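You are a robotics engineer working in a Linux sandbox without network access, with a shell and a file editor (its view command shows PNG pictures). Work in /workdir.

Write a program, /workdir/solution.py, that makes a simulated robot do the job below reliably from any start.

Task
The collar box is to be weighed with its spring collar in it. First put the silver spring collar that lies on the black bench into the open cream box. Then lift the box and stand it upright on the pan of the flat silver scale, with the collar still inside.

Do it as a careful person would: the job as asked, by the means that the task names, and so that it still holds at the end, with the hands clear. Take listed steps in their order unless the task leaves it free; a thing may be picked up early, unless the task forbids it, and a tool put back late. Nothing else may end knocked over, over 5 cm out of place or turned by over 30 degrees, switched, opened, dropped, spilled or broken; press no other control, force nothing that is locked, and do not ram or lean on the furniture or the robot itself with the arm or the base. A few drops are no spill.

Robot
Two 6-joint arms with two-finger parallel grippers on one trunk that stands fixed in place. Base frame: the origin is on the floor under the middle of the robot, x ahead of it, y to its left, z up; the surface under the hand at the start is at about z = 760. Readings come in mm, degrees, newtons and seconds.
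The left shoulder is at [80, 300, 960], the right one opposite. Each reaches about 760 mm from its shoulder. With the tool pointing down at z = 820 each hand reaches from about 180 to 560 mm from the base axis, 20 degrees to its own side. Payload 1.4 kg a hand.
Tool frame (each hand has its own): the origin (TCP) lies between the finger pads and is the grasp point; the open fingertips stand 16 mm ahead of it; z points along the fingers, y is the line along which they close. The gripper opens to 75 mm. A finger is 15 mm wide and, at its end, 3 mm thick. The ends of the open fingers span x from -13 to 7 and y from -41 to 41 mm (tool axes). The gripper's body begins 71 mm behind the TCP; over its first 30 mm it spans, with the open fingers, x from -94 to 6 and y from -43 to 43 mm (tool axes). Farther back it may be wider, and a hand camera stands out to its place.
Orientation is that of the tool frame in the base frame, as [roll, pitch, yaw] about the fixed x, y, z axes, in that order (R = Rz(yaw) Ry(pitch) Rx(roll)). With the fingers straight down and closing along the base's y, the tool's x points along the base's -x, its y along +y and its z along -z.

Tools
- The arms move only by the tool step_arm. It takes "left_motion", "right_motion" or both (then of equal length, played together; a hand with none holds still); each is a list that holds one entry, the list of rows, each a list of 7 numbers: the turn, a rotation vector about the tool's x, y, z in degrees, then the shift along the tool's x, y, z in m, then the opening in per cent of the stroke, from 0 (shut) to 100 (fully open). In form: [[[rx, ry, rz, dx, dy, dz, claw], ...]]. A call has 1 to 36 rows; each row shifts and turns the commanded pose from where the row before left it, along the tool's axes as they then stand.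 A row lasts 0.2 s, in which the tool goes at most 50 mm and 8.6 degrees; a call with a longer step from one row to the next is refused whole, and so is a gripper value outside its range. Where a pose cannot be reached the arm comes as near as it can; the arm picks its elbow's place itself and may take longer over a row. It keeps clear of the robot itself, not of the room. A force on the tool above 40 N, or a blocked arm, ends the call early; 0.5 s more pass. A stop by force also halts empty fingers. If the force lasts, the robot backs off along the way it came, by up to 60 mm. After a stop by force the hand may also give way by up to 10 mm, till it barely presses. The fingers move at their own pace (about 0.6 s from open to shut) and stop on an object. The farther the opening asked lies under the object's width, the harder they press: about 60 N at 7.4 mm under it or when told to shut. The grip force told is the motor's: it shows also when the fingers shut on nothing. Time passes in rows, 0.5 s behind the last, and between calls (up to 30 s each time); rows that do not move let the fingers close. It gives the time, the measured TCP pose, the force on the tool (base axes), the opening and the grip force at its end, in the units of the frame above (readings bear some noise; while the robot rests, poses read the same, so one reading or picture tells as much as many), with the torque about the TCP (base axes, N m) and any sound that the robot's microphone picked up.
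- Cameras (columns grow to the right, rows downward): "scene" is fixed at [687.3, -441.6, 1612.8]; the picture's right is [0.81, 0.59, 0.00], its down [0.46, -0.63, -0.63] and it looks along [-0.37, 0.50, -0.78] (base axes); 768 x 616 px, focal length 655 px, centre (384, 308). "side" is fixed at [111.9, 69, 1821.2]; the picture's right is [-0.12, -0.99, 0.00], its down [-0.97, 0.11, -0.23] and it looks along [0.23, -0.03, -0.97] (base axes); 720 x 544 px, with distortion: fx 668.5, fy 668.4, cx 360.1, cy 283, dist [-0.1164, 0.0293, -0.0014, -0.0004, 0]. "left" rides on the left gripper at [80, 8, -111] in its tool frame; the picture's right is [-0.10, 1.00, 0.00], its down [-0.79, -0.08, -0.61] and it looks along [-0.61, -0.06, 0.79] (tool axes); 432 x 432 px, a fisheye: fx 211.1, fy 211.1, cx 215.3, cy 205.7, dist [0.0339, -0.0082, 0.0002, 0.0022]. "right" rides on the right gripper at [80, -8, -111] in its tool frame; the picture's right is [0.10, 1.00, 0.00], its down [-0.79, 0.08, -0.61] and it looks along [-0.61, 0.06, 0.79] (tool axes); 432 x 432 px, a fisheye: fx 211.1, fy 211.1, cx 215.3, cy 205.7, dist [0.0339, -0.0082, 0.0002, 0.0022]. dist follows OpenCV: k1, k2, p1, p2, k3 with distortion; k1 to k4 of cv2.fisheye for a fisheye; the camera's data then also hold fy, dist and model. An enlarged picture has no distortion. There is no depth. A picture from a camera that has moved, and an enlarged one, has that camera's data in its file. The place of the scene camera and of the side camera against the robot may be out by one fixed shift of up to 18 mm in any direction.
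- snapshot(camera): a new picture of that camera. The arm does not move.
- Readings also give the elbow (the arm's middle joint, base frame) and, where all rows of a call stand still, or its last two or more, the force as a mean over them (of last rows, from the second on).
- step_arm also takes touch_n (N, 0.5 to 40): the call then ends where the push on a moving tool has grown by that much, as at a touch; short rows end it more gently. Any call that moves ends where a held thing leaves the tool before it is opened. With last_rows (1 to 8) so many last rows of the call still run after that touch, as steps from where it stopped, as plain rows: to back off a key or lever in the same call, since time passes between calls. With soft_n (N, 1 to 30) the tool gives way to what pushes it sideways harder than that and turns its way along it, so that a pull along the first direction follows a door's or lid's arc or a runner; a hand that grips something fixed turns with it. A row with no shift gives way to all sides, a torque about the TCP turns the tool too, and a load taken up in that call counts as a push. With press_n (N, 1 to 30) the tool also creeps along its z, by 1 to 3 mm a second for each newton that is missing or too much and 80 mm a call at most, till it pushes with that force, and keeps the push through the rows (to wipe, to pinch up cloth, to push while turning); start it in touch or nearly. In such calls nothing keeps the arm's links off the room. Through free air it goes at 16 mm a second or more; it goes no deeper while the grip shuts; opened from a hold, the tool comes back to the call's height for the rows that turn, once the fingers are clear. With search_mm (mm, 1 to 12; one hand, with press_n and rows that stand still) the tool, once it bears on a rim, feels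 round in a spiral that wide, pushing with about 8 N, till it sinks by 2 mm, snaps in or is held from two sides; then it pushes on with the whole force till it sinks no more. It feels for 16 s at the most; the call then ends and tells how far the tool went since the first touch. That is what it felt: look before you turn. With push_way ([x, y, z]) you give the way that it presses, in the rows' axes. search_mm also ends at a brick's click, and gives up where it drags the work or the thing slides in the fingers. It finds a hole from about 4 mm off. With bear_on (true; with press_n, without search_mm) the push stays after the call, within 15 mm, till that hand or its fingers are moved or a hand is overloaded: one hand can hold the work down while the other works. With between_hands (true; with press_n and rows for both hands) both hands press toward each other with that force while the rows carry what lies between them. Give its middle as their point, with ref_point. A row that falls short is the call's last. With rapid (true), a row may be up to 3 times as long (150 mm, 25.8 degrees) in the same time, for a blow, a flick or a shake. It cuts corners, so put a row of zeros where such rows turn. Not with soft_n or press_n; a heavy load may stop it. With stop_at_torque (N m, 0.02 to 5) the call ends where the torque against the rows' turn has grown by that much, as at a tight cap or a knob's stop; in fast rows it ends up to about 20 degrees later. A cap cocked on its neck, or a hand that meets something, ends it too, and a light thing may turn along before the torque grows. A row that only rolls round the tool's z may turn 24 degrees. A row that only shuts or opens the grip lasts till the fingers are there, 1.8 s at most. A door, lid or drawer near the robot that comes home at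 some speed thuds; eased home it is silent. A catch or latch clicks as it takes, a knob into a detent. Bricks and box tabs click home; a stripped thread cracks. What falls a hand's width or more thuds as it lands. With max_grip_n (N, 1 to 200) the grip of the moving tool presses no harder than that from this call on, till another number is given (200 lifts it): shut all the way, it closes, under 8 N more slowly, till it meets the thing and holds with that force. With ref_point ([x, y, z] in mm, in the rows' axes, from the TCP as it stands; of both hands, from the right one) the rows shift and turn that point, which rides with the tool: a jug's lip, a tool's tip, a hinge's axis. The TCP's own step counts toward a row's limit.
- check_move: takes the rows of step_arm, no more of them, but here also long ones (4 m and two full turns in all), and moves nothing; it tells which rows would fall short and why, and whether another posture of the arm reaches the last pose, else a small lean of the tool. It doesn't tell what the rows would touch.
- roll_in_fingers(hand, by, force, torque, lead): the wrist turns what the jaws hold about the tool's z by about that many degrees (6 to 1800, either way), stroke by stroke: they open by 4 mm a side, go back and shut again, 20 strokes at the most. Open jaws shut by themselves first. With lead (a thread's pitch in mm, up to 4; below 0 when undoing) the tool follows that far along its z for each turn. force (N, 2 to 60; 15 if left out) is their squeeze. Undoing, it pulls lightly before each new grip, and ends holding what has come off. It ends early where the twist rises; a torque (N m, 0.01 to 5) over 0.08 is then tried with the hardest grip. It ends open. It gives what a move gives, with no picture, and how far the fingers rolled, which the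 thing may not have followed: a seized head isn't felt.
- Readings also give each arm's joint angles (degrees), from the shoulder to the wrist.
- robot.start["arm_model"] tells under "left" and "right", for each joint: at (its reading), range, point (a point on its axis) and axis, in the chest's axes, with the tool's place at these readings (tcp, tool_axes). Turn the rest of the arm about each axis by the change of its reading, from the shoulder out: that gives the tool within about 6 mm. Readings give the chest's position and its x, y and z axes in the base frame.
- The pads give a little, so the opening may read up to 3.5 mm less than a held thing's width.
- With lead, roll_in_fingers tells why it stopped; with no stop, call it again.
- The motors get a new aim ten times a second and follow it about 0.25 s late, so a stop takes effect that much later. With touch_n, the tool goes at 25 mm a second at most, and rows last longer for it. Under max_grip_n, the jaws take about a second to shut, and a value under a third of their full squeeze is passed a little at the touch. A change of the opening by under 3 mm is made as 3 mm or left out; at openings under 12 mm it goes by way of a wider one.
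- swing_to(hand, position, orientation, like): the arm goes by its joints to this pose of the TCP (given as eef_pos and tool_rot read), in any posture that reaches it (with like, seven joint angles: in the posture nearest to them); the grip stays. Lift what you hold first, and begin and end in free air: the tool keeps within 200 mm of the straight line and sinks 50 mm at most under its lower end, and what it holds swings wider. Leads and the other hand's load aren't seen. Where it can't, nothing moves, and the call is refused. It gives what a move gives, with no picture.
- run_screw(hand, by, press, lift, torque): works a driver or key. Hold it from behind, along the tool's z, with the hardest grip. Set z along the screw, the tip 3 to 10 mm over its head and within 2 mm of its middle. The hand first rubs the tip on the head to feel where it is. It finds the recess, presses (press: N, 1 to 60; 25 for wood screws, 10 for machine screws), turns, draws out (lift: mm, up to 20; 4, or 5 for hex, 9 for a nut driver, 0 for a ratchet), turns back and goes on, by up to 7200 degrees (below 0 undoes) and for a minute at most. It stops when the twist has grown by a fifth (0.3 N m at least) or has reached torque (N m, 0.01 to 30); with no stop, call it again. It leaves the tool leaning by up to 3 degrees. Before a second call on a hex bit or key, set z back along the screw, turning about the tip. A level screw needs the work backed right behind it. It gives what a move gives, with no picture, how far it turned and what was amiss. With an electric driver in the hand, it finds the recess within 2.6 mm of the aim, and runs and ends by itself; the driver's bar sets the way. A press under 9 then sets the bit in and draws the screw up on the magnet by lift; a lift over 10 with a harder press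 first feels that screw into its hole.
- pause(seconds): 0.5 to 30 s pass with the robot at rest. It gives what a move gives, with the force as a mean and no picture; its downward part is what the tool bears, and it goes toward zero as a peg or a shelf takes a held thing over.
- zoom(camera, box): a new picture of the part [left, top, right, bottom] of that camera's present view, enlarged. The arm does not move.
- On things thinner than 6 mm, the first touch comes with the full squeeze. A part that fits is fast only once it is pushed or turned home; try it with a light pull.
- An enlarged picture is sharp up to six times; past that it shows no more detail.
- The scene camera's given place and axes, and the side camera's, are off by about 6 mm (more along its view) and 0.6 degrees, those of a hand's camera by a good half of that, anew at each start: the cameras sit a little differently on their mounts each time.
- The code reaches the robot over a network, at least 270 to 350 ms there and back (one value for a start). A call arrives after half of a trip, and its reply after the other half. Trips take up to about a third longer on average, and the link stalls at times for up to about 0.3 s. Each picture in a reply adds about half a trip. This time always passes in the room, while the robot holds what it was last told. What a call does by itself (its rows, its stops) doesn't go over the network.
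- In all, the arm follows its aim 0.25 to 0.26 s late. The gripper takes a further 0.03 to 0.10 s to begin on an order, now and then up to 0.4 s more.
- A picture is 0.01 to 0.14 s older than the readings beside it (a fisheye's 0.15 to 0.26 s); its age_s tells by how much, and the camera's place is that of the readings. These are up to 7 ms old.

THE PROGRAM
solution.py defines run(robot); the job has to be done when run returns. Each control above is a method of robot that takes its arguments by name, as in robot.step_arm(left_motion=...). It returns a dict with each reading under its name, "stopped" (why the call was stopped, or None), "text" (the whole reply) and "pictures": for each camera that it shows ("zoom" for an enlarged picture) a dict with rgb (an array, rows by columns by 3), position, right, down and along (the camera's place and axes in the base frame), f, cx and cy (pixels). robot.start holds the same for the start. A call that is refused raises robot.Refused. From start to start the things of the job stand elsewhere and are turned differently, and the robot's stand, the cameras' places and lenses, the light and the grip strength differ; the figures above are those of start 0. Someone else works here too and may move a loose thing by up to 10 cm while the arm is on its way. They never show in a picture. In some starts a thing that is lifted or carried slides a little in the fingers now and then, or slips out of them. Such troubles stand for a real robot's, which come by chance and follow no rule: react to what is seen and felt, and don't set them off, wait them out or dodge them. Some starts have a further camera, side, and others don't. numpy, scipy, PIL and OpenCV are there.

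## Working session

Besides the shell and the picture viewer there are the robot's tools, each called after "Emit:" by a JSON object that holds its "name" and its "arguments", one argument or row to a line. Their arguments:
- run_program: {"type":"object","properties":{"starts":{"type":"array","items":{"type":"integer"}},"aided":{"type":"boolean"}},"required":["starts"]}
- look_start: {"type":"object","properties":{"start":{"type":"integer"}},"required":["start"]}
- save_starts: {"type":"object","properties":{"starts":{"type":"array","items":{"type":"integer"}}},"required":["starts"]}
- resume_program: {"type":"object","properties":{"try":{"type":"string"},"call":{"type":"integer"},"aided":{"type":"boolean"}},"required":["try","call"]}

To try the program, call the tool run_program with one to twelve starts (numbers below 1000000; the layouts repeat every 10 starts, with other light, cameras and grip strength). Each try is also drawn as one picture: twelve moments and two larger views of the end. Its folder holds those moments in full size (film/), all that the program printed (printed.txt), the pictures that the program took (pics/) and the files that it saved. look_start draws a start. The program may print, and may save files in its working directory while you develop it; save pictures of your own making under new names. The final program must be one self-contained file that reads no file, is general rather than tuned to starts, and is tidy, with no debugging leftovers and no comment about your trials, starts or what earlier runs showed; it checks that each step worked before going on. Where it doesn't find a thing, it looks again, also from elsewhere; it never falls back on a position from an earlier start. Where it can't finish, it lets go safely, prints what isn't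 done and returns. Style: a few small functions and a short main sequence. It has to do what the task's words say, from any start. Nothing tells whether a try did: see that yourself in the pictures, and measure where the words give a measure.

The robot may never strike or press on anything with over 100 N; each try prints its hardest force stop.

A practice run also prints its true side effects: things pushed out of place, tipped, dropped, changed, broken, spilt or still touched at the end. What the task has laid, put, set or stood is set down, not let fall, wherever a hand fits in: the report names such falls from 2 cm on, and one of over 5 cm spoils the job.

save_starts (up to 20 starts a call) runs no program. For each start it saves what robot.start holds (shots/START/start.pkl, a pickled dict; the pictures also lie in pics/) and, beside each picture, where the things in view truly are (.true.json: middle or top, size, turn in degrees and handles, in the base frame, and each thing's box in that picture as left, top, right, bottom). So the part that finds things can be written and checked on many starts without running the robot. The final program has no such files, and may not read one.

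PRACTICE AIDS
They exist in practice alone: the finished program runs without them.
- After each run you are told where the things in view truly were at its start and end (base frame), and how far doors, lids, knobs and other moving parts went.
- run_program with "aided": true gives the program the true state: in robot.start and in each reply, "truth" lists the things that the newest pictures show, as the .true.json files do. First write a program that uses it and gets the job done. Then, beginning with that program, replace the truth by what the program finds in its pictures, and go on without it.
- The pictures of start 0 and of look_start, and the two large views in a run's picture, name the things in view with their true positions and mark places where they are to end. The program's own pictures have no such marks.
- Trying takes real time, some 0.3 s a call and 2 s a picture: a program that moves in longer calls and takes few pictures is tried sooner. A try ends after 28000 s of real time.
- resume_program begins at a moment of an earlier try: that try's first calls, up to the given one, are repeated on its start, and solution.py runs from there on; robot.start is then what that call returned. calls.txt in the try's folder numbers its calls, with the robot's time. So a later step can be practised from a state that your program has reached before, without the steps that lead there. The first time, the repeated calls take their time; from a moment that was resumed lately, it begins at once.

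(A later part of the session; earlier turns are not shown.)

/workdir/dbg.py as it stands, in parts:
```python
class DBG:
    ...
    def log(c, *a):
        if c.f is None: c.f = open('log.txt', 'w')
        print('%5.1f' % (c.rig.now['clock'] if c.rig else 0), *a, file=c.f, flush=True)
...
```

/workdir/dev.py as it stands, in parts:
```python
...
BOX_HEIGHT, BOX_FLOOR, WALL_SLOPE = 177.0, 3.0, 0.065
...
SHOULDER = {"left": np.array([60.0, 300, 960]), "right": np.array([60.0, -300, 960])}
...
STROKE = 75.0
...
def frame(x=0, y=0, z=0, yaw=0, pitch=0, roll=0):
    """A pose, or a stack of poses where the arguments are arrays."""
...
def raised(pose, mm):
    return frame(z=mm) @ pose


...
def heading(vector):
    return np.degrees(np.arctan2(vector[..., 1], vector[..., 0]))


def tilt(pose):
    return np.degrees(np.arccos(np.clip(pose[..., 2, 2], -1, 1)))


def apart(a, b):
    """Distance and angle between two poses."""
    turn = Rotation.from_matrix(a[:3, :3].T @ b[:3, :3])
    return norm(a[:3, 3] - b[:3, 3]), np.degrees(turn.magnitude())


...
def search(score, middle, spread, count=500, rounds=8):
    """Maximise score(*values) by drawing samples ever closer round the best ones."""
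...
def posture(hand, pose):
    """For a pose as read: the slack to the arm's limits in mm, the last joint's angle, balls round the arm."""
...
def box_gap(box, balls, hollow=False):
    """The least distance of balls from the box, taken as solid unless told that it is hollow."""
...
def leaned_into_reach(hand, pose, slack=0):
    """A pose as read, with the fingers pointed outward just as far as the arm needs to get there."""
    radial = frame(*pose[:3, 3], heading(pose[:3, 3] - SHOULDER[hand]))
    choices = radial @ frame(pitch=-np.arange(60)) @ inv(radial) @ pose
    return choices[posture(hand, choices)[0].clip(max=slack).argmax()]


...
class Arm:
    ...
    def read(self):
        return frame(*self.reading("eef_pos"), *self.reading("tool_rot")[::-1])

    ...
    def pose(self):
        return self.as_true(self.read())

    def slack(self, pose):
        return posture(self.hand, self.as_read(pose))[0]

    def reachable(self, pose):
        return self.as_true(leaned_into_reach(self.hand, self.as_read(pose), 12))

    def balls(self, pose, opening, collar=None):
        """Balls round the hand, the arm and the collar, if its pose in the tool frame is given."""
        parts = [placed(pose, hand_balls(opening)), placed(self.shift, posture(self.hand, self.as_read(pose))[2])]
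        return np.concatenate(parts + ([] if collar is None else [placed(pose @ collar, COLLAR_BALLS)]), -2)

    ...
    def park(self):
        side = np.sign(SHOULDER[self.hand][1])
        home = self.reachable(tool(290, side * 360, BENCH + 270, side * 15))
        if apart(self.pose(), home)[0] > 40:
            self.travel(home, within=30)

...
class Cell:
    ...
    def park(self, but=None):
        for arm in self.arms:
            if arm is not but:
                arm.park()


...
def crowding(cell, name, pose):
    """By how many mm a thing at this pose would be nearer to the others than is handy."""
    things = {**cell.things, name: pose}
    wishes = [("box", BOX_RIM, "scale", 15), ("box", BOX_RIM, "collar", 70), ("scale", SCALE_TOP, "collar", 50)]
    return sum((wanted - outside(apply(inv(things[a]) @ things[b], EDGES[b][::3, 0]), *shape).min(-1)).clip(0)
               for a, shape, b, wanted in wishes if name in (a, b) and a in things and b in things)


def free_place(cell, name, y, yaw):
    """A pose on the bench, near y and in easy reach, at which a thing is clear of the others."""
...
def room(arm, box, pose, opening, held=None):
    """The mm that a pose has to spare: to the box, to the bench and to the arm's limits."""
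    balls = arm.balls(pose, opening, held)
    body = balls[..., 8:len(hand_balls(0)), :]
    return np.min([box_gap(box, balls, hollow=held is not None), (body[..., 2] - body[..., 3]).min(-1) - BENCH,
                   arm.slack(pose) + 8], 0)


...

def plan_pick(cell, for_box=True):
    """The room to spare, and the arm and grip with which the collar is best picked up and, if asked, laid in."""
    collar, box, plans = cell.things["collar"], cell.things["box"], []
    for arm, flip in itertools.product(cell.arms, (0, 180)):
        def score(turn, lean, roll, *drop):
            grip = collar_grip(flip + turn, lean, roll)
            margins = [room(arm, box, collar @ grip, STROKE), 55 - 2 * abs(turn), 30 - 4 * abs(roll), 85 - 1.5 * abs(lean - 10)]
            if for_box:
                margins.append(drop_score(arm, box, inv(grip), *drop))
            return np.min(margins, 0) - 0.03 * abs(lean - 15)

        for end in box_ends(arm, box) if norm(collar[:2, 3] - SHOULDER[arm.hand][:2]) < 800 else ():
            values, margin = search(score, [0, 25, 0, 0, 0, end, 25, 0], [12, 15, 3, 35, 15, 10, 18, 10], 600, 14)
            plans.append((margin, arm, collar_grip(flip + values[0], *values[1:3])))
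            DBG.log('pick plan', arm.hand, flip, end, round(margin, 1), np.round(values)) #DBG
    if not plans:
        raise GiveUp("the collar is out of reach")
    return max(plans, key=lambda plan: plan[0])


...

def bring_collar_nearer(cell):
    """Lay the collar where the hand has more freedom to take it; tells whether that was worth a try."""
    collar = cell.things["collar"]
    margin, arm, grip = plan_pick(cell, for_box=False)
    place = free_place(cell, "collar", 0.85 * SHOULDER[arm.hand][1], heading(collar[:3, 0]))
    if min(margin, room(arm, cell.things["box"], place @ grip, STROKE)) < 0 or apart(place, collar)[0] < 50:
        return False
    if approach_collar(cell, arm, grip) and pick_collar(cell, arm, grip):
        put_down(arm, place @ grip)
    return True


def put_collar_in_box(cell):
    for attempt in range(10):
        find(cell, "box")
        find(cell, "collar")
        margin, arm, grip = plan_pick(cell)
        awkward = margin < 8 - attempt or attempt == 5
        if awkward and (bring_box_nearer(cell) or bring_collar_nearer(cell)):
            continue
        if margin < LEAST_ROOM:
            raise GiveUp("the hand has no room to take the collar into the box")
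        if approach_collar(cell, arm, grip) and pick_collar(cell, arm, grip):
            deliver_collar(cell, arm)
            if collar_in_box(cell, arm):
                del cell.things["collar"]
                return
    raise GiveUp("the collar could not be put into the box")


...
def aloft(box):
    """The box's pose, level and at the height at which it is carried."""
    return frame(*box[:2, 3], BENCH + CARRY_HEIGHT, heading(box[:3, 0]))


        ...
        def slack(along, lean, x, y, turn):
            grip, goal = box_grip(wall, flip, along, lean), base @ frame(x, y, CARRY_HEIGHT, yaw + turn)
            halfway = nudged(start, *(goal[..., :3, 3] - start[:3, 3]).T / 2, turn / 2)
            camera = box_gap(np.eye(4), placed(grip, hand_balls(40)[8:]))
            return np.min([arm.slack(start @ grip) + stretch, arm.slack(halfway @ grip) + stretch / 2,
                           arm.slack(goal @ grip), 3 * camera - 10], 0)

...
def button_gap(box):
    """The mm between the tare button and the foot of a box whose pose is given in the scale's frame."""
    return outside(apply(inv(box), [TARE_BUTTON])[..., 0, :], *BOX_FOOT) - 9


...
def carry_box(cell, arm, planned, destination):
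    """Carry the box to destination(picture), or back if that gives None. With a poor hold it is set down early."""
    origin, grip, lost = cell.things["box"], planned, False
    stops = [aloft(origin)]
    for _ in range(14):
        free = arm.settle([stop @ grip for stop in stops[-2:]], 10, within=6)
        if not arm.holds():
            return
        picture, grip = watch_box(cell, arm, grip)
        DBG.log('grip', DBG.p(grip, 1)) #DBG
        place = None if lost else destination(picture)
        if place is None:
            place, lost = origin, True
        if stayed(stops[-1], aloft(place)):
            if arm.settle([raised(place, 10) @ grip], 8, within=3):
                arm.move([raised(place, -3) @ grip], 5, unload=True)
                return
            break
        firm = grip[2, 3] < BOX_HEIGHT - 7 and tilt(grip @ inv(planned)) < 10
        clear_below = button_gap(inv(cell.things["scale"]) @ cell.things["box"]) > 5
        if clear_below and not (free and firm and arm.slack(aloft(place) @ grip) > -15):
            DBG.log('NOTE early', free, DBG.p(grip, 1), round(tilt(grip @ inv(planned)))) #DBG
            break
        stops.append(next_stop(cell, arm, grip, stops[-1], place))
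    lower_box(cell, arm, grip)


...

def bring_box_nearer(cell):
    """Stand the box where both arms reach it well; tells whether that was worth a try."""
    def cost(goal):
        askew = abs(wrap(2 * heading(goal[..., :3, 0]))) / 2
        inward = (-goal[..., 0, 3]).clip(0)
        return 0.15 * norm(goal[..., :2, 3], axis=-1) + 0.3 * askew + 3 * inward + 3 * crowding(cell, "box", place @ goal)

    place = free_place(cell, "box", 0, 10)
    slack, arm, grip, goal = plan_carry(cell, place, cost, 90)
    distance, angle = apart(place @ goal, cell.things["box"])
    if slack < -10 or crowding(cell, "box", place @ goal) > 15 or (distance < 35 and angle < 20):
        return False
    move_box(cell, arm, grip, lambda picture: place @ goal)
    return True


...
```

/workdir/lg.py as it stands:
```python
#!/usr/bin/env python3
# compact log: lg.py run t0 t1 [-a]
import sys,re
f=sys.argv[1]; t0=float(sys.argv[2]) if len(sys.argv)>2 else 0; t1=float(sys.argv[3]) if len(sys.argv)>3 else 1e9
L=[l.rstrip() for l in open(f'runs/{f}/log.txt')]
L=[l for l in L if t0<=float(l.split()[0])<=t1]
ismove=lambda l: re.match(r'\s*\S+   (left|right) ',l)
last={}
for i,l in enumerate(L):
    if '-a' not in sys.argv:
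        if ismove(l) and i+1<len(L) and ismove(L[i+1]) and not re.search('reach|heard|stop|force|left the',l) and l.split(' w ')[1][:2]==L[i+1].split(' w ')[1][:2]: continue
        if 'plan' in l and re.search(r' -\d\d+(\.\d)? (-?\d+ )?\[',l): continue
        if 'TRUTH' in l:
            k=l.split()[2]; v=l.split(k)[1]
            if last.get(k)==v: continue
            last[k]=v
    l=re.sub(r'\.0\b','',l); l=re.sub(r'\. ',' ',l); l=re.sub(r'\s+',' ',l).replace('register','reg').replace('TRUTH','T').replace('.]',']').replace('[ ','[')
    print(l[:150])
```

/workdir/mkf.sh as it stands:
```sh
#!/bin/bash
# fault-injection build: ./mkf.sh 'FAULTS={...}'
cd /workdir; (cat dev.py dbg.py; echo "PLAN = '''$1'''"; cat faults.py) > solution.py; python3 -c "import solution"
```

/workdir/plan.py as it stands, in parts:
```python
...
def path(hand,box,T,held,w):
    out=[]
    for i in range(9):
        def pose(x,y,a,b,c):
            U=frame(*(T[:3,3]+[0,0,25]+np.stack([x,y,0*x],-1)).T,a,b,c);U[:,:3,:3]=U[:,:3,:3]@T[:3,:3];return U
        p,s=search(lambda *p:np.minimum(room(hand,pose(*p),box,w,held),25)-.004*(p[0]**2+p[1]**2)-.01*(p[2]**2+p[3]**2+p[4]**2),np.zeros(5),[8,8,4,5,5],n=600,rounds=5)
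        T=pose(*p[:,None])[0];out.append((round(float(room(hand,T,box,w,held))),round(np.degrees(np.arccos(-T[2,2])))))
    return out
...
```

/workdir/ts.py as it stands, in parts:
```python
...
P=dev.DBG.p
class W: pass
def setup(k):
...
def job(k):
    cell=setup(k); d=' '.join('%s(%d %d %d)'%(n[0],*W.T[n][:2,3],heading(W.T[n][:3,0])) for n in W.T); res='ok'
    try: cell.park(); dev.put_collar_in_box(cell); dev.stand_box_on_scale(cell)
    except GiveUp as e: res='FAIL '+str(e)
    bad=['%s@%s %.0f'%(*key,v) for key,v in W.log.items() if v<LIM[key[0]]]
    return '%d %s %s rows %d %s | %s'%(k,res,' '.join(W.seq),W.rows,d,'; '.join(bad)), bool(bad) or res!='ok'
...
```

```bash
cd /workdir; python3 - <<'E'
s=open('dev.py').read()
def rep(a,b):
    global s
    assert s.count(a)==1,a
    s=s.replace(a,b)
rep('''def plan_pick(cell, for_box=True):
    """The room to spare, and the arm and grip with which the collar is best picked up and, if asked, laid in."""
    collar, box, plans = cell.things["collar"], cell.things["box"], []
''','''def plan_pick(cell, things, for_box=True):
    """The room to spare, and the arm and grip with which the collar is best picked up and, if asked, laid in."""
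    collar, box, plans = things["collar"], things["box"], []
''')
rep('''def bring_collar_nearer(cell):
    """Lay the collar where the hand has more freedom to take it; tells whether that was worth a try."""
    collar = cell.things["collar"]
    margin, arm, grip = plan_pick(cell, for_box=False)
    place = free_place(cell, "collar", 0.85 * SHOULDER[arm.hand][1], heading(collar[:3, 0]))
    if min(margin, room(arm, cell.things["box"], place @ grip, STROKE)) < 0 or apart(place, collar)[0] < 50:
        return False
''','''def bring_collar_nearer(cell, helps):
    """Lay the collar where the hand has more freedom to take it; tells whether that was worth a try."""
    collar = cell.things["collar"]
    margin, arm, grip = plan_pick(cell, cell.things, for_box=False)
    place = free_place(cell, "collar", 0.85 * SHOULDER[arm.hand][1], heading(collar[:3, 0]))
    margin = min(margin, room(arm, cell.things["box"], place @ grip, STROKE))
    if margin < 0 or apart(place, collar)[0] < 50 or not helps(collar=place):
        return False
''')
rep('''def put_collar_in_box(cell):
    for attempt in range(10):
''','''def put_collar_in_box(cell):
    def helps(**change):
        return plan_pick(cell, {**cell.things, **change})[0] > margin - 2

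    for attempt in range(10):
''')
rep('margin, arm, grip = plan_pick(cell)\n','margin, arm, grip = plan_pick(cell, cell.things)\n')
rep('(bring_box_nearer(cell) or bring_collar_nearer(cell)):','(bring_box_nearer(cell, helps) or bring_collar_nearer(cell, helps)):')
rep('def bring_box_nearer(cell):','def bring_box_nearer(cell, helps=lambda box: True):')
rep('''    if slack < -10 or crowding(cell, "box", place @ goal) > 15 or (distance < 35 and angle < 20):
        return False
''','''    feasible = slack > -10 and crowding(cell, "box", place @ goal) < 15
    if not (feasible and (distance > 35 or angle > 20) and helps(box=place @ goal)):
        return False
''')
rep('''        firm = grip[2, 3] < BOX_HEIGHT - 7 and tilt(grip @ inv(planned)) < 10
        clear_below = button_gap(inv(cell.things["scale"]) @ cell.things["box"]) > 5
        if clear_below and not (free and firm and arm.slack(aloft(place) @ grip) > -15):
''','''        firm = free and grip[2, 3] < BOX_HEIGHT - 7
        handy = len(stops) == 1 or (tilt(grip @ inv(planned)) < 10 and arm.slack(aloft(place) @ grip) > -15)
        if not (firm and handy) and button_gap(inv(cell.things["scale"]) @ cell.things["box"]) > 5:
''')
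open('dev.py','w').write(s)
f=open('faults.py').read()
f=f.replace("bring_collar_nearer(cell))","bring_collar_nearer(cell, lambda **k: True))")
open('faults.py','w').write(f)
E
for k in 19 138 ; do python3 -c "
import ts; print(ts.job($k))" | cut -c1-250; done;  python3 ts.py 0 10 -a;  time python3 ts.py 210 400 | cut -c1-260
```

```text
('19 ok br cr br bl rows 438 c(462 -285 -134) b(711 -153 93) s(564 190 -3) | ', False)
('138 ok cr cr br rows 341 c(435 -367 -123) b(430 -230 -171) s(432 -8 -8) | ', False)
0 ok cr bl rows 241 c(484 -179 142) b(412 56 -176) s(346 290 0) | 
1 ok cr bl rows 269 c(681 -241 157) b(568 -27 10) s(530 228 0) | 
2 ok cr bl rows 251 c(535 -215 180) b(476 19 180) s(530 255 0) | 
3 ok cr bl rows 245 c(595 -162 -178) b(457 16 4) s(467 240 0) | 
4 ok cr bl rows 275 c(369 -177 -94) b(520 93 0) s(480 303 0) | 
5 ok br cr bl rows 357 c(575 -305 73) b(612 -34 12) s(561 190 0) | 
6 ok cr bl rows 244 c(374 -248 162) b(425 -21 -173) s(480 223 0) | 
7 ok cr bl rows 276 c(646 -260 -133) b(539 33 -8) s(597 290 0) | 
8 ok cr br rows 244 c(469 -416 -127) b(422 -238 -173) s(430 -2 0) | 
9 ok br cr bl rows 349 c(464 -294 -123) b(661 -121 89) s(559 190 0) | 
10 done
214 ok cr bl rows 299 c(349 -225 -70) b(515 96 5) s(488 297 -4) | slack@approach_collar/travel -20; slack@pick_collar -7; slack@deliver_collar/travel -20
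241 ok bl cr cr bl rows 409 c(753 -212 177) b(573 -20 14) s(527 227 9) | bench@pick_collar 3
261 ok cr bl rows 271 c(678 -240 176) b(611 -75 16) s(526 232 7) | box@pick_collar 2; box@deliver_collar/travel 2
275 ok cr cr bl rows 430 c(556 -253 49) b(602 -26 17) s(559 185 -7) | slack@approach_collar/travel -6; slack@deliver_collar/travel -6
281 ok bl cr bl rows 322 c(760 -183 143) b(567 -29 14) s(537 219 -6) | bench@pick_collar -8
311 ok bl cr bl rows 324 c(766 -212 147) b(571 -35 19) s(532 222 0) | bench@pick_collar -8
328 ok cr br rows 284 c(443 -376 -113) b(425 -231 -170) s(429 6 0) | slack@approach_collar/travel -10; slack@deliver_collar/travel -10
334 ok cr bl rows 311 c(363 -172 -74) b(528 102 -5) s(405 328 7) | slack@approach_collar/travel -15
385 ok cr bl rows 336 c(509 -361 53) b(605 -34 7) s(559 188 -9) | slack@approach_collar/travel -17; slack@pick_collar -6; slack@deliver_collar/travel -2
391 ok bl cr cr bl rows 404 c(759 -267 159) b(573 -21 12) s(531 228 0) | bench@pick_collar -0
190 done
real	4m43.732s
user	9m12.145s
sys	0m5.048s
```

```bash
cd /workdir; time python3 ts.py 1000 1250 | grep -v "| slack@[a-z_/]* -[0-9]*\(; slack@[a-z_/]* -[0-9]*\)*$" | cut -c1-260
```

```text
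1001 ok br cr cr bl rows 449 c(750 -178 44) b(575 -35 5) s(532 219 -6) | bench@pick_collar -1
1003 ok cr bl rows 251 c(599 -120 -179) b(460 21 8) s(463 241 9) | box@pick_collar 1; box@deliver_collar/travel 0
1007 ok bl cr bl rows 346 c(666 -317 -81) b(532 34 0) s(596 283 -2) | bench@pick_collar -1
1023 ok cr bl rows 306 c(557 -119 -30) b(461 22 0) s(458 235 4) | box@pick_collar -2
1048 ok cr br rows 277 c(473 -424 31) b(416 -233 179) s(495 40 -2) | box@pick_collar -11; box@deliver_collar/travel 1
1103 ok cr cr bl rows 335 c(560 -102 -148) b(450 22 4) s(458 246 6) | box@pick_collar 2; bench@pick_collar 2; bench@put_down 2
1118 ok cr br rows 262 c(466 -409 56) b(451 -208 -171) s(433 -10 4) | box@pick_collar -2; box@deliver_collar/travel 3
1128 ok cr br rows 283 c(527 -441 76) b(430 -243 -169) s(425 -10 -8) | box@approach_collar/travel -17; box@pick_collar -24; box@deliver_collar/travel -16
1133 FAIL the hand has no room to take the collar into the box  rows 23 c(672 -103 -63) b(458 8 2) s(475 232 8) | 
1141 ok cr bl rows 273 c(690 -293 -74) b(573 -34 6) s(524 233 0) | box@deliver_collar/lower_collar -1
1178 ok cr br rows 270 c(460 -421 28) b(468 -220 -178) s(423 -7 9) | box@pick_collar 0
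1184 ok cl bl rows 250 c(419 -181 -154) b(529 94 -3) s(475 310 7) | arms@approach_collar/travel 22
1203 ok bl cl bl rows 362 c(528 -129 -168) b(453 12 9) s(467 231 8) | box@deliver_collar/lower_collar 2
250 done
real	7m10.129s
user	14m6.205s
sys	0m4.021s
```

```bash
cd /workdir; cat > t/d1.py <<'E'
import sys; sys.path.insert(0,'/workdir'); sys.argv.append('-v')
import ts
from ts import *
cell=setup(int(sys.argv[1])); cell.park(); cell.things=dict(W.T)
m,arm,g=plan_pick(cell,cell.things); goal=W.T['collar']@g; print(m,P(goal,1))
for h in range(0,120,15):
    p=raised(goal,h); B=arm.balls(p,75); gaps=np.array([box_gap(W.T['box'],B[i:i+1]) for i in range(len(B))]); q=arm.reachable(p)
    print(h,round(gaps.min()),gaps.argmin(),len(B),np.round(B[gaps.argmin()]),'slack',round(arm.slack(p)),round(box_gap(W.T['box'],arm.balls(q,75))),P(q,1))
E
python3 t/d1.py 1128; python3 t/d1.py 1048
```

```text
    to [290 -360 1030 | -15.0 5.0 0.0]
    to [290 360 1030 | 15.0 5.0 -0.0]
    pick plan right 0 180 6.9 [ 19.  15.  -2.  -8.   5. 197.  11.   3.]
    pick plan right 180 180 14.2 [-19.  31.   1. -45. -13. 174.  26.  12.]
14.219847091073277 [530 -438 780 | -122.3 30.8 0.8]
0 15 25 40 [ 600. -324.  834.   20.] slack 9 -57 [530 -438 780 | -140.5 3.6 56.4]
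15 15 25 40 [ 600. -324.  849.   20.] slack 9 -46 [530 -438 795 | -140.5 3.6 56.4]
30 15 25 40 [ 600. -324.  864.   20.] slack 5 -37 [530 -438 810 | -140.5 3.6 56.4]
45 15 25 40 [ 600. -324.  879.   20.] slack -5 -37 [530 -438 825 | -140.5 3.6 56.4]
60 15 25 40 [ 600. -324.  894.   20.] slack -17 -37 [530 -438 840 | -140.5 3.6 56.4]
75 15 25 40 [ 600. -324.  909.   20.] slack -33 -37 [530 -438 855 | -140.5 3.6 56.4]
90 15 25 40 [ 600. -324.  924.   20.] slack -51 -29 [530 -438 870 | -140.5 3.6 56.4]
105 15 25 40 [ 600. -324.  939.   20.] slack -56 -14 [530 -438 885 | -140.5 3.6 56.4]
    to [290 -360 1030 | -15.0 5.0 0.0]
    to [290 360 1030 | 15.0 5.0 -0.0]
    pick plan right 0 180 7.2 [-16.  16.   2.  -8.  -6. 164.  10.  -2.]
    pick plan right 180 180 12.5 [ 14.   9.  -4. -28.   8. 185.  16.  -5.]
12.456039049555798 [477 -423 779 | -133.6 9.3 -4.2]
0 13 25 40 [ 555. -353.  878.   20.] slack 5 -16 [477 -423 779 | -134.5 -5.4 23.2]
15 13 25 40 [ 555. -353.  893.   20.] slack 5 -16 [477 -423 794 | -134.5 -5.4 23.2]
30 13 25 40 [ 555. -353.  908.   20.] slack 5 -16 [477 -423 809 | -134.5 -5.4 23.2]
45 13 25 40 [ 555. -353.  923.   20.] slack 5 -16 [477 -423 824 | -134.5 -5.4 23.2]
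60 13 25 40 [ 555. -353.  938.   20.] slack 5 -4 [477 -423 839 | -134.5 -5.4 23.2]
75 17 25 40 [ 555. -353.  953.   20.] slack 5 11 [477 -423 854 | -134.5 -5.4 23.2]
90 25 25 40 [ 555. -353.  968.   20.] slack 5 26 [477 -423 869 | -134.5 -5.4 23.2]
105 37 25 40 [ 555. -353.  983.   20.] slack 5 31 [477 -423 884 | -134.5 -5.4 23.2]
```

```bash
cd /workdir; python3 - <<'E'
s=open('dev.py').read()
def rep(a,b):
    global s
    assert s.count(a)==1,a
    s=s.replace(a,b)
rep('''    radial = frame(*pose[:3, 3], heading(pose[:3, 3] - SHOULDER[hand]))
    choices = radial @ frame(pitch=-np.arange(60)) @ inv(radial) @ pose
    return choices[posture(hand, choices)[0].clip(max=slack).argmax()]
''','''    radial, leans = frame(*pose[:3, 3], heading(pose[:3, 3] - SHOULDER[hand])), np.arange(60)
    choices = radial @ frame(pitch=-leans) @ inv(radial) @ pose
    return choices[np.argmax(posture(hand, choices)[0].clip(max=slack) - 0.7 * leans)]
''')
rep('''            margins = [room(arm, box, collar @ grip, STROKE), 55 - 2 * abs(turn), 30 - 4 * abs(roll), 85 - 1.5 * abs(lean - 10)]
''','''            margins = [room(arm, box, collar @ grip, STROKE), arm.slack(raised(collar @ grip, 70)) + 20,
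                       55 - 2 * abs(turn), 30 - 4 * abs(roll), 85 - 1.5 * abs(lean - 10)]
''')
open('dev.py','w').write(s)
E
python3 t/d1.py 1128; python3 ts.py 0 10 -a; for k in 19 138 1048 1128 281 311 184 214 385; do python3 -c "
import ts; print(ts.job($k))" | cut -c1-250; done
```

```text
    to [290 -360 1030 | -15.0 5.0 0.0]
    to [290 360 1030 | 15.0 5.0 -0.0]
    pick plan right 0 180 7.5 [-18.  15.   1.  -8.  -4. 163.  11.  -4.]
    pick plan right 180 180 14.1 [-20.  24.   2. -36. -13. 175.  20.  11.]
14.136932114682947 [529 -438 779 | -123.3 24.4 2.0]
0 15 25 40 [ 595. -330.  848.   20.] slack 17 15 [529 -438 779 | -123.3 24.4 2.0]
15 15 25 40 [ 595. -330.  863.   20.] slack 17 15 [529 -438 794 | -123.3 24.4 2.0]
30 15 25 40 [ 595. -330.  878.   20.] slack 17 15 [529 -438 809 | -123.3 24.4 2.0]
45 15 25 40 [ 595. -330.  893.   20.] slack 17 15 [529 -438 824 | -123.3 24.4 2.0]
60 15 25 40 [ 595. -330.  908.   20.] slack 14 15 [529 -438 839 | -123.3 24.4 2.0]
75 15 25 40 [ 595. -330.  923.   20.] slack 7 14 [529 -438 854 | -123.7 24.1 3.0]
90 15 25 40 [ 595. -330.  938.   20.] slack -5 12 [529 -438 869 | -124.1 23.8 4.1]
105 18 25 40 [ 595. -330.  953.   20.] slack -19 15 [529 -438 884 | -124.9 23.2 6.1]
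0 ok cr bl rows 242 c(484 -179 142) b(412 56 -176) s(346 290 0) | 
1 ok cr bl rows 271 c(681 -241 157) b(568 -27 10) s(530 228 0) | 
2 ok cr bl rows 253 c(535 -215 180) b(476 19 180) s(530 255 0) | 
3 ok cr bl rows 244 c(595 -162 -178) b(457 16 4) s(467 240 0) | 
4 ok cr bl rows 277 c(369 -177 -94) b(520 93 0) s(480 303 0) | 
5 ok br cr bl rows 356 c(575 -305 73) b(612 -34 12) s(561 190 0) | 
6 ok cr bl rows 245 c(374 -248 162) b(425 -21 -173) s(480 223 0) | 
7 ok cr bl rows 277 c(646 -260 -133) b(539 33 -8) s(597 290 0) | 
8 ok cr br rows 244 c(469 -416 -127) b(422 -238 -173) s(430 -2 0) | 
9 ok br cr bl rows 349 c(464 -294 -123) b(661 -121 89) s(559 190 0) | 
10 done
('19 ok br cr br bl rows 439 c(462 -285 -134) b(711 -153 93) s(564 190 -3) | ', False)
('138 ok cr cr br rows 341 c(435 -367 -123) b(430 -230 -171) s(432 -8 -8) | ', False)
('1048 ok cr br rows 303 c(473 -424 31) b(416 -233 179) s(495 40 -2) | box@pick_collar 3; box@deliver_collar/travel 3', True)
('1128 ok cr br rows 281 c(527 -441 76) b(430 -243 -169) s(425 -10 -8) | ', False)
('281 ok bl cr bl rows 321 c(760 -183 143) b(567 -29 14) s(537 219 -6) | bench@pick_collar -8', True)
('311 ok bl cr bl rows 325 c(766 -212 147) b(571 -35 19) s(532 222 0) | bench@pick_collar -8', True)
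('184 ok cr bl rows 302 c(317 -240 -74) b(524 99 -5) s(477 300 -5) | slack@approach_collar/travel -22; slack@pick_collar -10; slack@deliver_collar/travel -8', True)
('214 ok cr bl rows 285 c(349 -225 -70) b(515 96 5) s(488 297 -4) | slack@approach_collar/travel -20; slack@pick_collar -7; slack@deliver_collar/travel -1', True)
('385 ok cr bl rows 291 c(509 -361 53) b(605 -34 7) s(559 188 -9) | slack@approach_collar/travel -14; slack@pick_collar -6', True)
```

```bash
cd /workdir; cp dev.py t/dev_v7.py; ./mkf.sh 'FAULTS={5:[("next_stop",1,"drop")],9:[("plan_carry",1,"stale","box",-60,60,10),("next_stop",2,"blocked")],8:[("plan_pick",1,"relay")],2:[("plan_drop",1,"middrop",0.35)]}'
```

```text
(no output)
```

Emit:
{"name": "run_program", "arguments": {
  "starts": [135,149,148,142],
  "aided": true
}}

```text
start 135: the program ran to its end; ended at 195 s after 106 calls; force stops 0; side effects: none; picture: runs/014_start135/film.png
truly, at the start (base frame, mm): spring collar middle [585.0, -275.0, 771.0], turned 73.0 degrees; A-marked box top [612.0, -34.0, 763.0], turned 12.0 degrees; A-marked box middle [612.0, -34.0, 848.0], turned 12.0 degrees; kitchen scale pan top [579.0, 190.0, 778.0], turned -90.0 degrees; kitchen scale tare button middle [475.0, 135.0, 779.0], slid to -0.0 (shut 0.0, open 2.0); collar grip middle [592.0, -298.0, 775.0], turned to -0.0 degrees (shut 0.0, open 40.0); kitchen scale middle [561.0, 190.0, 769.0], turned -90.0 degrees; grey latch tongue middle [465.0, -65.0, 904.0], turned to 0.0 degrees (shut 0.0, open 20.0); A-marked box front latch middle [474.0, -63.0, 911.0], turned to 165.0 degrees (shut 0.0, open 165.0)
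truly, at the end (base frame, mm): spring collar middle [600.0, 191.0, 792.0], turned 140.0 degrees; A-marked box top [578.0, 201.0, 781.0], turned -34.0 degrees; A-marked box middle [578.0, 201.0, 866.0], turned -34.0 degrees; kitchen scale pan top [579.0, 190.0, 778.0], turned -90.0 degrees; grey latch tongue middle [454.0, 286.0, 922.0], turned to 0.0 degrees (shut 0.0, open 20.0); A-marked box front latch middle [462.0, 280.0, 929.0], turned to 165.0 degrees (shut 0.0, open 165.0); kitchen scale tare button middle [475.0, 135.0, 779.0], slid to -0.0 (shut 0.0, open 2.0); kitchen scale middle [561.0, 190.0, 769.0], turned -90.0 degrees; collar grip middle [624.0, 189.0, 796.0], turned to -0.0 degrees (shut 0.0, open 40.0)
truly, parts that move: kitchen scale tare button slides from 0 (shut) to 2 (open) mm: -0 at the start, -0 to -0 on the way, -0 at the end; collar grip turns from 0 (shut) to 40 (open) degrees: -0 at the start, -0 to 2.8 on the way, -0 at the end; grey latch tongue turns from 0 (shut) to 20 (open) degrees: 0 at the start, 0 to 0 on the way, 0 at the end; A-marked box front latch turns from 0 (shut) to 165 (open) degrees: 165 at the start, 165 to 165 on the way, 165 at the end; grey latch tongue turns from 0 (shut) to 20 (open) degrees: 0 at the start, 0 to 0 on the way, 0 at the end; A-marked box rear latch turns from 0 (shut) to 165 (open) degrees: 165 at the start, 165 to 165 on the way, 165 at the end; grey latch tongue turns from 0 (shut) to 20 (open) degrees: 0 at the start, 0 to 0 on the way, 0 at the end; A-marked box lid handle slides from 0 (shut) to 22 (open) mm: -0 at the start, -0 to -0 on the way, -0 at the end

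start 149: the program ran to its end; ended at 221 s after 109 calls; force stops 0; side effects: none; picture: runs/014_start149/film.png
truly, at the start (base frame, mm): spring collar middle [447.0, -321.0, 771.0], turned -123.0 degrees; A-marked box top [661.0, -121.0, 763.0], turned 89.0 degrees; A-marked box middle [661.0, -121.0, 848.0], turned 89.0 degrees; kitchen scale pan top [577.0, 190.0, 778.0], turned -90.0 degrees; collar grip middle [446.0, -297.0, 775.0], turned to -0.0 degrees (shut 0.0, open 40.0); kitchen scale tare button middle [473.0, 135.0, 779.0], slid to -0.0 (shut 0.0, open 2.0); kitchen scale middle [559.0, 190.0, 769.0], turned -90.0 degrees; grey latch tongue middle [659.0, -271.0, 904.0], turned to 0.0 degrees (shut 0.0, open 20.0); A-marked box front latch middle [660.0, -262.0, 911.0], turned to 165.0 degrees (shut 0.0, open 165.0); grey latch tongue middle [663.0, 29.0, 904.0], turned to 0.0 degrees (shut 0.0, open 20.0); A-marked box rear latch middle [662.0, 20.0, 911.0], turned to 165.0 degrees (shut 0.0, open 165.0)
truly, at the end (base frame, mm): spring collar middle [581.0, 217.0, 792.0], turned -89.0 degrees; A-marked box top [580.0, 190.0, 781.0], turned 92.0 degrees; A-marked box middle [580.0, 190.0, 866.0], turned 92.0 degrees; kitchen scale pan top [577.0, 190.0, 778.0], turned -90.0 degrees; collar grip middle [567.0, 236.0, 796.0], turned to -0.0 degrees (shut 0.0, open 40.0); kitchen scale tare button middle [473.0, 135.0, 779.0], slid to -0.0 (shut 0.0, open 2.0); kitchen scale middle [559.0, 190.0, 769.0], turned -90.0 degrees; A-marked box front latch middle [586.0, 50.0, 929.0], turned to 165.0 degrees (shut 0.0, open 165.0)
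truly, parts that move: collar grip turns from 0 (shut) to 40 (open) degrees: -0 at the start, -0 to 2.4 on the way, -0 at the end; kitchen scale tare button slides from 0 (shut) to 2 (open) mm: -0 at the start, -0 to -0 on the way, -0 at the end; grey latch tongue turns from 0 (shut) to 20 (open) degrees: 0 at the start, 0 to 0 on the way, 0 at the end; A-marked box front latch turns from 0 (shut) to 165 (open) degrees: 165 at the start, 165 to 165 on the way, 165 at the end; grey latch tongue turns from 0 (shut) to 20 (open) degrees: 0 at the start, 0 to 0 on the way, 0 at the end; A-marked box rear latch turns from 0 (shut) to 165 (open) degrees: 165 at the start, 165 to 165 on the way, 165 at the end; grey latch tongue turns from 0 (shut) to 20 (open) degrees: 0 at the start, 0 to 0 on the way, 0 at the end; grey latch tongue turns from 0 (shut) to 20 (open) degrees: 0 at the start, 0 to 0 on the way, 0 at the end

start 148: the program ran to its end; ended at 140 s after 79 calls; force stops 0; side effects: none; picture: runs/014_start148/film.png
truly, at the start (base frame, mm): spring collar middle [450.0, -442.0, 771.0], turned -127.0 degrees; A-marked box top [422.0, -238.0, 763.0], turned -173.0 degrees; A-marked box middle [422.0, -238.0, 848.0], turned -173.0 degrees; kitchen scale pan top [448.0, -2.0, 778.0], turned -90.0 degrees; kitchen scale middle [430.0, -2.0, 769.0], turned -90.0 degrees; collar grip middle [451.0, -418.0, 775.0], turned to -0.0 degrees (shut 0.0, open 40.0); grey latch tongue middle [273.0, -256.0, 904.0], turned to 0.0 degrees (shut 0.0, open 20.0); A-marked box rear latch middle [282.0, -254.0, 911.0], turned to 165.0 degrees (shut 0.0, open 165.0); kitchen scale tare button middle [344.0, -57.0, 779.0], slid to -0.0 (shut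 0.0, open 2.0)
truly, at the end (base frame, mm): spring collar middle [469.0, -16.0, 792.0], turned 139.0 degrees; A-marked box top [445.0, 2.0, 781.0], turned 143.0 degrees; A-marked box middle [445.0, 2.0, 866.0], turned 143.0 degrees; kitchen scale pan top [448.0, -2.0, 778.0], turned -90.0 degrees; grey latch tongue middle [325.0, 92.0, 922.0], turned to 0.0 degrees (shut 0.0, open 20.0); A-marked box rear latch middle [332.0, 86.0, 929.0], turned to 165.0 degrees (shut 0.0, open 165.0); kitchen scale tare button middle [344.0, -57.0, 779.0], slid to -0.0 (shut 0.0, open 2.0); A-marked box front latch middle [558.0, -82.0, 929.0], turned to 165.0 degrees (shut 0.0, open 165.0); grey latch tongue middle [566.0, -88.0, 922.0], turned to 0.0 degrees (shut 0.0, open 20.0)
truly, parts that move: collar grip turns from 0 (shut) to 40 (open) degrees: -0 at the start, -0 to 3.4 on the way, -0 at the end; grey latch tongue turns from 0 (shut) to 20 (open) degrees: 0 at the start, 0 to 0 on the way, 0 at the end; A-marked box rear latch turns from 0 (shut) to 165 (open) degrees: 165 at the start, 165 to 165 on the way, 165 at the end; kitchen scale tare button slides from 0 (shut) to 2 (open) mm: -0 at the start, -0 to -0 on the way, -0 at the end; grey latch tongue turns from 0 (shut) to 20 (open) degrees: 0 at the start, 0 to 0 on the way, 0 at the end; A-marked box front latch turns from 0 (shut) to 165 (open) degrees: 165 at the start, 165 to 165 on the way, 165 at the end; grey latch tongue turns from 0 (shut) to 20 (open) degrees: 0 at the start, 0 to 0 on the way, 0 at the end; grey latch tongue turns from 0 (shut) to 20 (open) degrees: 0 at the start, 0 to 0 on the way, 0 at the end

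start 142: the program ran to its end; ended at 186 s after 105 calls; force stops 0; side effects: none; picture: runs/014_start142/film.png
truly, at the start (base frame, mm): spring collar middle [503.0, -215.0, 771.0], turned 180.0 degrees; A-marked box top [476.0, 19.0, 763.0], turned 180.0 degrees; A-marked box middle [476.0, 19.0, 848.0], turned 180.0 degrees; kitchen scale pan top [548.0, 255.0, 778.0], turned -90.0 degrees; kitchen scale tare button middle [444.0, 200.0, 779.0], slid to -0.0 (shut 0.0, open 2.0); kitchen scale middle [530.0, 255.0, 769.0], turned -90.0 degrees; collar grip middle [523.0, -201.0, 775.0], turned to -0.0 degrees (shut 0.0, open 40.0); A-marked box front latch middle [617.0, 18.0, 911.0], turned to 165.0 degrees (shut 0.0, open 165.0); grey latch tongue middle [626.0, 18.0, 904.0], turned to 0.0 degrees (shut 0.0, open 20.0)
truly, at the end (base frame, mm): spring collar middle [587.0, 277.0, 792.0], turned -104.0 degrees; A-marked box top [546.0, 256.0, 781.0], turned -88.0 degrees; A-marked box middle [546.0, 256.0, 866.0], turned -88.0 degrees; kitchen scale pan top [548.0, 255.0, 778.0], turned -90.0 degrees; A-marked box front latch middle [541.0, 397.0, 929.0], turned to 165.0 degrees (shut 0.0, open 165.0); grey latch tongue middle [541.0, 406.0, 922.0], turned to 0.0 degrees (shut 0.0, open 20.0); kitchen scale tare button middle [444.0, 200.0, 779.0], slid to -0.0 (shut 0.0, open 2.0); A-marked box rear latch middle [550.0, 116.0, 929.0], turned to 165.0 degrees (shut 0.0, open 165.0); kitchen scale middle [530.0, 255.0, 769.0], turned -90.0 degrees; collar grip middle [578.0, 299.0, 796.0], turned to -0.0 degrees (shut 0.0, open 40.0); grey latch tongue middle [550.0, 106.0, 922.0], turned to 0.0 degrees (shut 0.0, open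 20.0)
truly, parts that move: kitchen scale tare button slides from 0 (shut) to 2 (open) mm: -0 at the start, -0 to -0 on the way, -0 at the end; collar grip turns from 0 (shut) to 40 (open) degrees: -0 at the start, -0 to 3.6 on the way, -0 at the end; A-marked box front latch turns from 0 (shut) to 165 (open) degrees: 165 at the start, 165 to 165 on the way, 165 at the end; grey latch tongue turns from 0 (shut) to 20 (open) degrees: 0 at the start, 0 to 0 on the way, 0 at the end; A-marked box rear latch turns from 0 (shut) to 165 (open) degrees: 165 at the start, 165 to 165 on the way, 165 at the end; grey latch tongue turns from 0 (shut) to 20 (open) degrees: 0 at the start, 0 to 0 on the way, 0 at the end; grey latch tongue turns from 0 (shut) to 20 (open) degrees: 0 at the start, 0 to 0 on the way, 0 at the end; grey strap end turns from 0 (shut) to 33 (open) degrees: -0 at the start, -0 to -0 on the way, -0 at the end
```

```bash
cd /workdir; for k in 135 149 148 142; do echo == $k; ./lg.py 014_start$k 0 400 -a | grep "NOTE\|pick plan\|drop plan\|on scale\|stopped\|reach" | cut -c1-150; done; python3 - <<'E'
import re,glob
for f in sorted(glob.glob('runs/014_*/log.txt')):
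    L=[(max(abs(float(v)) for v in m.group(1).split()),l[:100]) for l in open(f) for m in [re.search(r' F \[([^\]]*)\]',l)] if m]
    print(f,sorted(L)[-2:])
E
```

```text
== 135
 6 pick plan right 0 0 -4.3 [13 12 -1 -74 -11 24 17 11]
 6 pick plan right 180 0 6.6 [9 36 6 45 11 18 44 5]
 6 pick plan right 0 0 8.4 [20 7 -1 6 4 17 12 12]
 6 pick plan right 180 0 15.2 [5 19 3 35 -0 -1 19 3]
 35.2 NOTE FAULT drop [582 57 946 | 15.5 38.7 -5.7]
 41.5 NOTE early True [-12 94 189 | 4.4 36.8 -7.8] 2
 52.3 pick plan right 0 0 -0.5 [26 16 -3 12 2 22 24 8]
 52.3 pick plan right 180 0 13.7 [14 36 4 53 5 10 37 3]
 81.2 NOTE held [3 -0 -0 | 1.8 0.2 1.4] 0.57
 81.2 drop plan 14.8 [53 4 8 36 3] [15 17 18 22 25 29 30 30 30 30 30]
 92.5 NOTE held [-3 2 1 | -2.9 5.9 2.7] 0.69
119.5 NOTE in box 0.72
125.8 on scale? [2 -221 0 | 11 -0.1 -0.1] button 92
192.7 on scale? [17 11 18 | -33.9 -0.2 -0.3] button 25
== 149
 6.1 pick plan right 0 0 4 [3 -23 3 -8 23 2 -17 25]
 6.1 pick plan right 0 180 -3.8 [8 11 -6 74 -1 173 13 -22]
 6.1 pick plan right 180 0 3.5 [-19 15 4 5 14 10 1 26]
 6.1 pick plan right 180 180 6.2 [-2 42 -3 -39 18 162 45 -13]
 6.1 pick plan left 0 0 -20.5 [36 59 -5 -107 -78 -1 52 -2]
 6.1 pick plan left 180 0 -34.8 [-44 63 -16 -142 49 37 67 -13]
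 6.1 NOTE FAULT stale box -60 60 10
 6.1 pick plan right 0 180 8.3 [21 11 3 -7 -3 199 14 11]
 6.1 pick plan right 180 180 17.3 [1 34 -1 -56 1 181 34 -2]
 6.1 pick plan left 0 180 -19.1 [24 50 11 -66 63 179 48 -16]
 6.1 pick plan left 180 180 -34.8 [-44 63 -16 21 36 113 43 9]
 28.5 NOTE followed box [69 50 1 | -10 -0.1 0.2]
 42.8 pick plan right 0 0 2.8 [3 -23 4 -6 25 2 -17 26]
 42.8 pick plan right 0 180 -4.7 [6 2 -4 70 -3 171 15 -20]
 42.8 pick plan right 180 0 2.2 [-20 14 5 15 23 4 0 27]
 42.8 pick plan right 180 180 4.6 [3 45 -4 -36 17 162 45 -13]
 42.8 pick plan left 0 0 -18.6 [22 58 6 -127 -70 77 45 -61]
 42.8 pick plan left 180 0 -34.8 [-44 64 -16 -105 53 101 60 -43]
 42.8 pick plan right 0 180 8.8 [20 13 5 -6 -2 199 13 11]
 42.8 pick plan right 180 180 17.3 [7 35 -3 -57 2 182 35 -3]
 42.8 pick plan left 0 180 -18.5 [25 49 12 -59 47 151 38 -11]
 42.8 pick plan left 180 180 -34.8 [-44 63 -16 16 -77 178 15 -16]
 79.6 NOTE early False [2 -86 142 | -174 38 -9.8] 3
 93 pick plan right 0 180 1.5 [15 -7 -3 -8 21 201 10 -11]
 93 pick plan right 180 180 17.2 [-1 35 3 -57 -2 179 35 3]
 93 pick plan left 0 0 -40 [22 41 15 -75 43 27 33 21]
 93 pick plan left 0 180 -39.3 [21 40 15 36 21 210 31 -34]
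 93 pick plan left 180 0 -36.9 [15 -26 -15 34 14 -24 -13 7]
 93 pick plan left 180 180 -34.8 [-44 64 -16 -56 11 204 55 -20]
121.3 NOTE held [-0 1 -1 | -0.6 0.6 0.6] 0.67
121.3 drop plan 18 [-56 -2 178 34 3] [18 20 21 23 25 27 31 30 30 30]
128.3 NOTE held [1 0 2 | -0.7 2.4 4.1] 0.68
153.5 NOTE in box 0.71
159.5 on scale? [-27 -240 -2 | -143.5 0.6 -0.1] button 97
218.8 on scale? [22 0 19 | -87.5 0.2 0.5] button 23
== 148
 7.6 pick plan right 0 0 28.9 [-9 -21 0 -12 -98 -31 22 -17]
 7.6 pick plan right 180 0 25.4 [14 42 1 -28 27 80 128 -11]
 7.6 NOTE FAULT relay False
 7.6 pick plan right 0 0 5.9 [-12 -2 -5 8 7 -13 9 2]
 7.6 pick plan right 180 0 16.9 [5 40 2 60 6 2 40 5]
 45.8 NOTE held [-4 1 -1 | -1.1 -0.2 0.4] 0.66
 45.8 drop plan 17.3 [57 2 0 36 2] [18 20 21 23 25 30 32 35 42 60]
 53.7 NOTE held [-1 -2 1 | 0.4 2 2.8] 0.68
 76 NOTE in box 0.73
 80.2 on scale? [-6 -236 -0 | 6.6 -0.6 0.3] button 101
137.2 on scale? [17 3 20 | -36.8 -0.2 0.6] button 21
== 142
 6.1 pick plan right 0 0 -14.9 [-34 -14 11 -8 10 -37 0 15]
 6.1 pick plan right 180 0 17.2 [-3 35 2 56 2 -2 34 3]
 6.1 pick plan left 0 0 -31.2 [6 -28 14 3 72 -51 2 -7]
 6.1 pick plan left 180 0 -4.5 [-13 52 -8 53 8 -4 34 -5]
 34.9 NOTE held [-3 -1 -5 | 0.2 -0.1 1.3] 0.65
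 34.9 drop plan 18.2 [57 3 -2 34 4] [18 20 21 23 26 30 30 30 30 30]
 37.9 NOTE FAULT drop [514 -202 966 | -2.8 32.9 1.8]
 50.1 NOTE in box 0.35
 60.5 NOTE in box 0.26
 65.9 pick plan right 0 0 -6.9 [-31 -11 8 10 12 -31 16 3]
 65.9 pick plan right 180 0 17.2 [2 34 -2 57 -1 1 34 -2]
 65.9 pick plan left 0 0 -32.8 [13 -22 15 -118 -84 13 7 1]
 65.9 pick plan left 180 0 -1.2 [-5 51 -7 64 2 7 44 -12]
 91.6 NOTE held [3 -0 -2 | -0.6 -2.1 2] 0.70
 91.6 drop plan 17.9 [59 1 2 37 0] [18 20 21 23 25 30 30 30 30 30]
 99.1 NOTE held [3 0 -2 | 0.2 -6.7 0] 0.65
123.3 NOTE in box 0.67
132.5 on scale? [-53 -234 -2 | -0.3 0.2 0.3] button 92
183.5 on scale? [15 3 16 | 92.1 -0.4 0.3] button 15
runs/014_start135/log.txt [(15.0, ' 99.7   right 1 [620 -1 965 | 32.0 50.7 1.5] F [-15.  -7.  -4.] w 59.4 50.8  \n'), (17.0, '163.4   left 9 [654 224 935 | -16.2 42.3 -9.9] F [-17.   0.  -7.] w 8.7 53.4  \n')]
runs/014_start142/log.txt [(11.0, ' 46.8   right 1 [512 35 1007 | -6.1 38.9 20.5] F [11.  7.  4.] w 0.0 44.0  \n'), (11.0, ' 97.0   right 18 [523 29 1018 | -2.7 43.0 16.2] F [-11.  -8.  -7.] w 59.9 54.6  \n')]
runs/014_start148/log.txt [(6.0, '111.5   right 8 [480 -147 939 | -27.4 19.3 6.8] F [-6. -2. -6.] w 8.4 56.6  \n'), (7.0, ' 86.3   right 9 [445 -337 987 | 3.9 19.8 5.3] F [ 7. -1.  4.] w 50.3 0.0  \n')]
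runs/014_start149/log.txt [(12.0, '185.6   left 3 [478 15 947 | -143.1 -3.4 3.9] F [-12.   8.  -8.] w 7.0 53.9  \n'), (15.0, '139.2   right 1 [585 -11 861 | 34.6 34.0 6.6] F [-15.  -8.  -4.] w 59.6 52.4  \n')]
```

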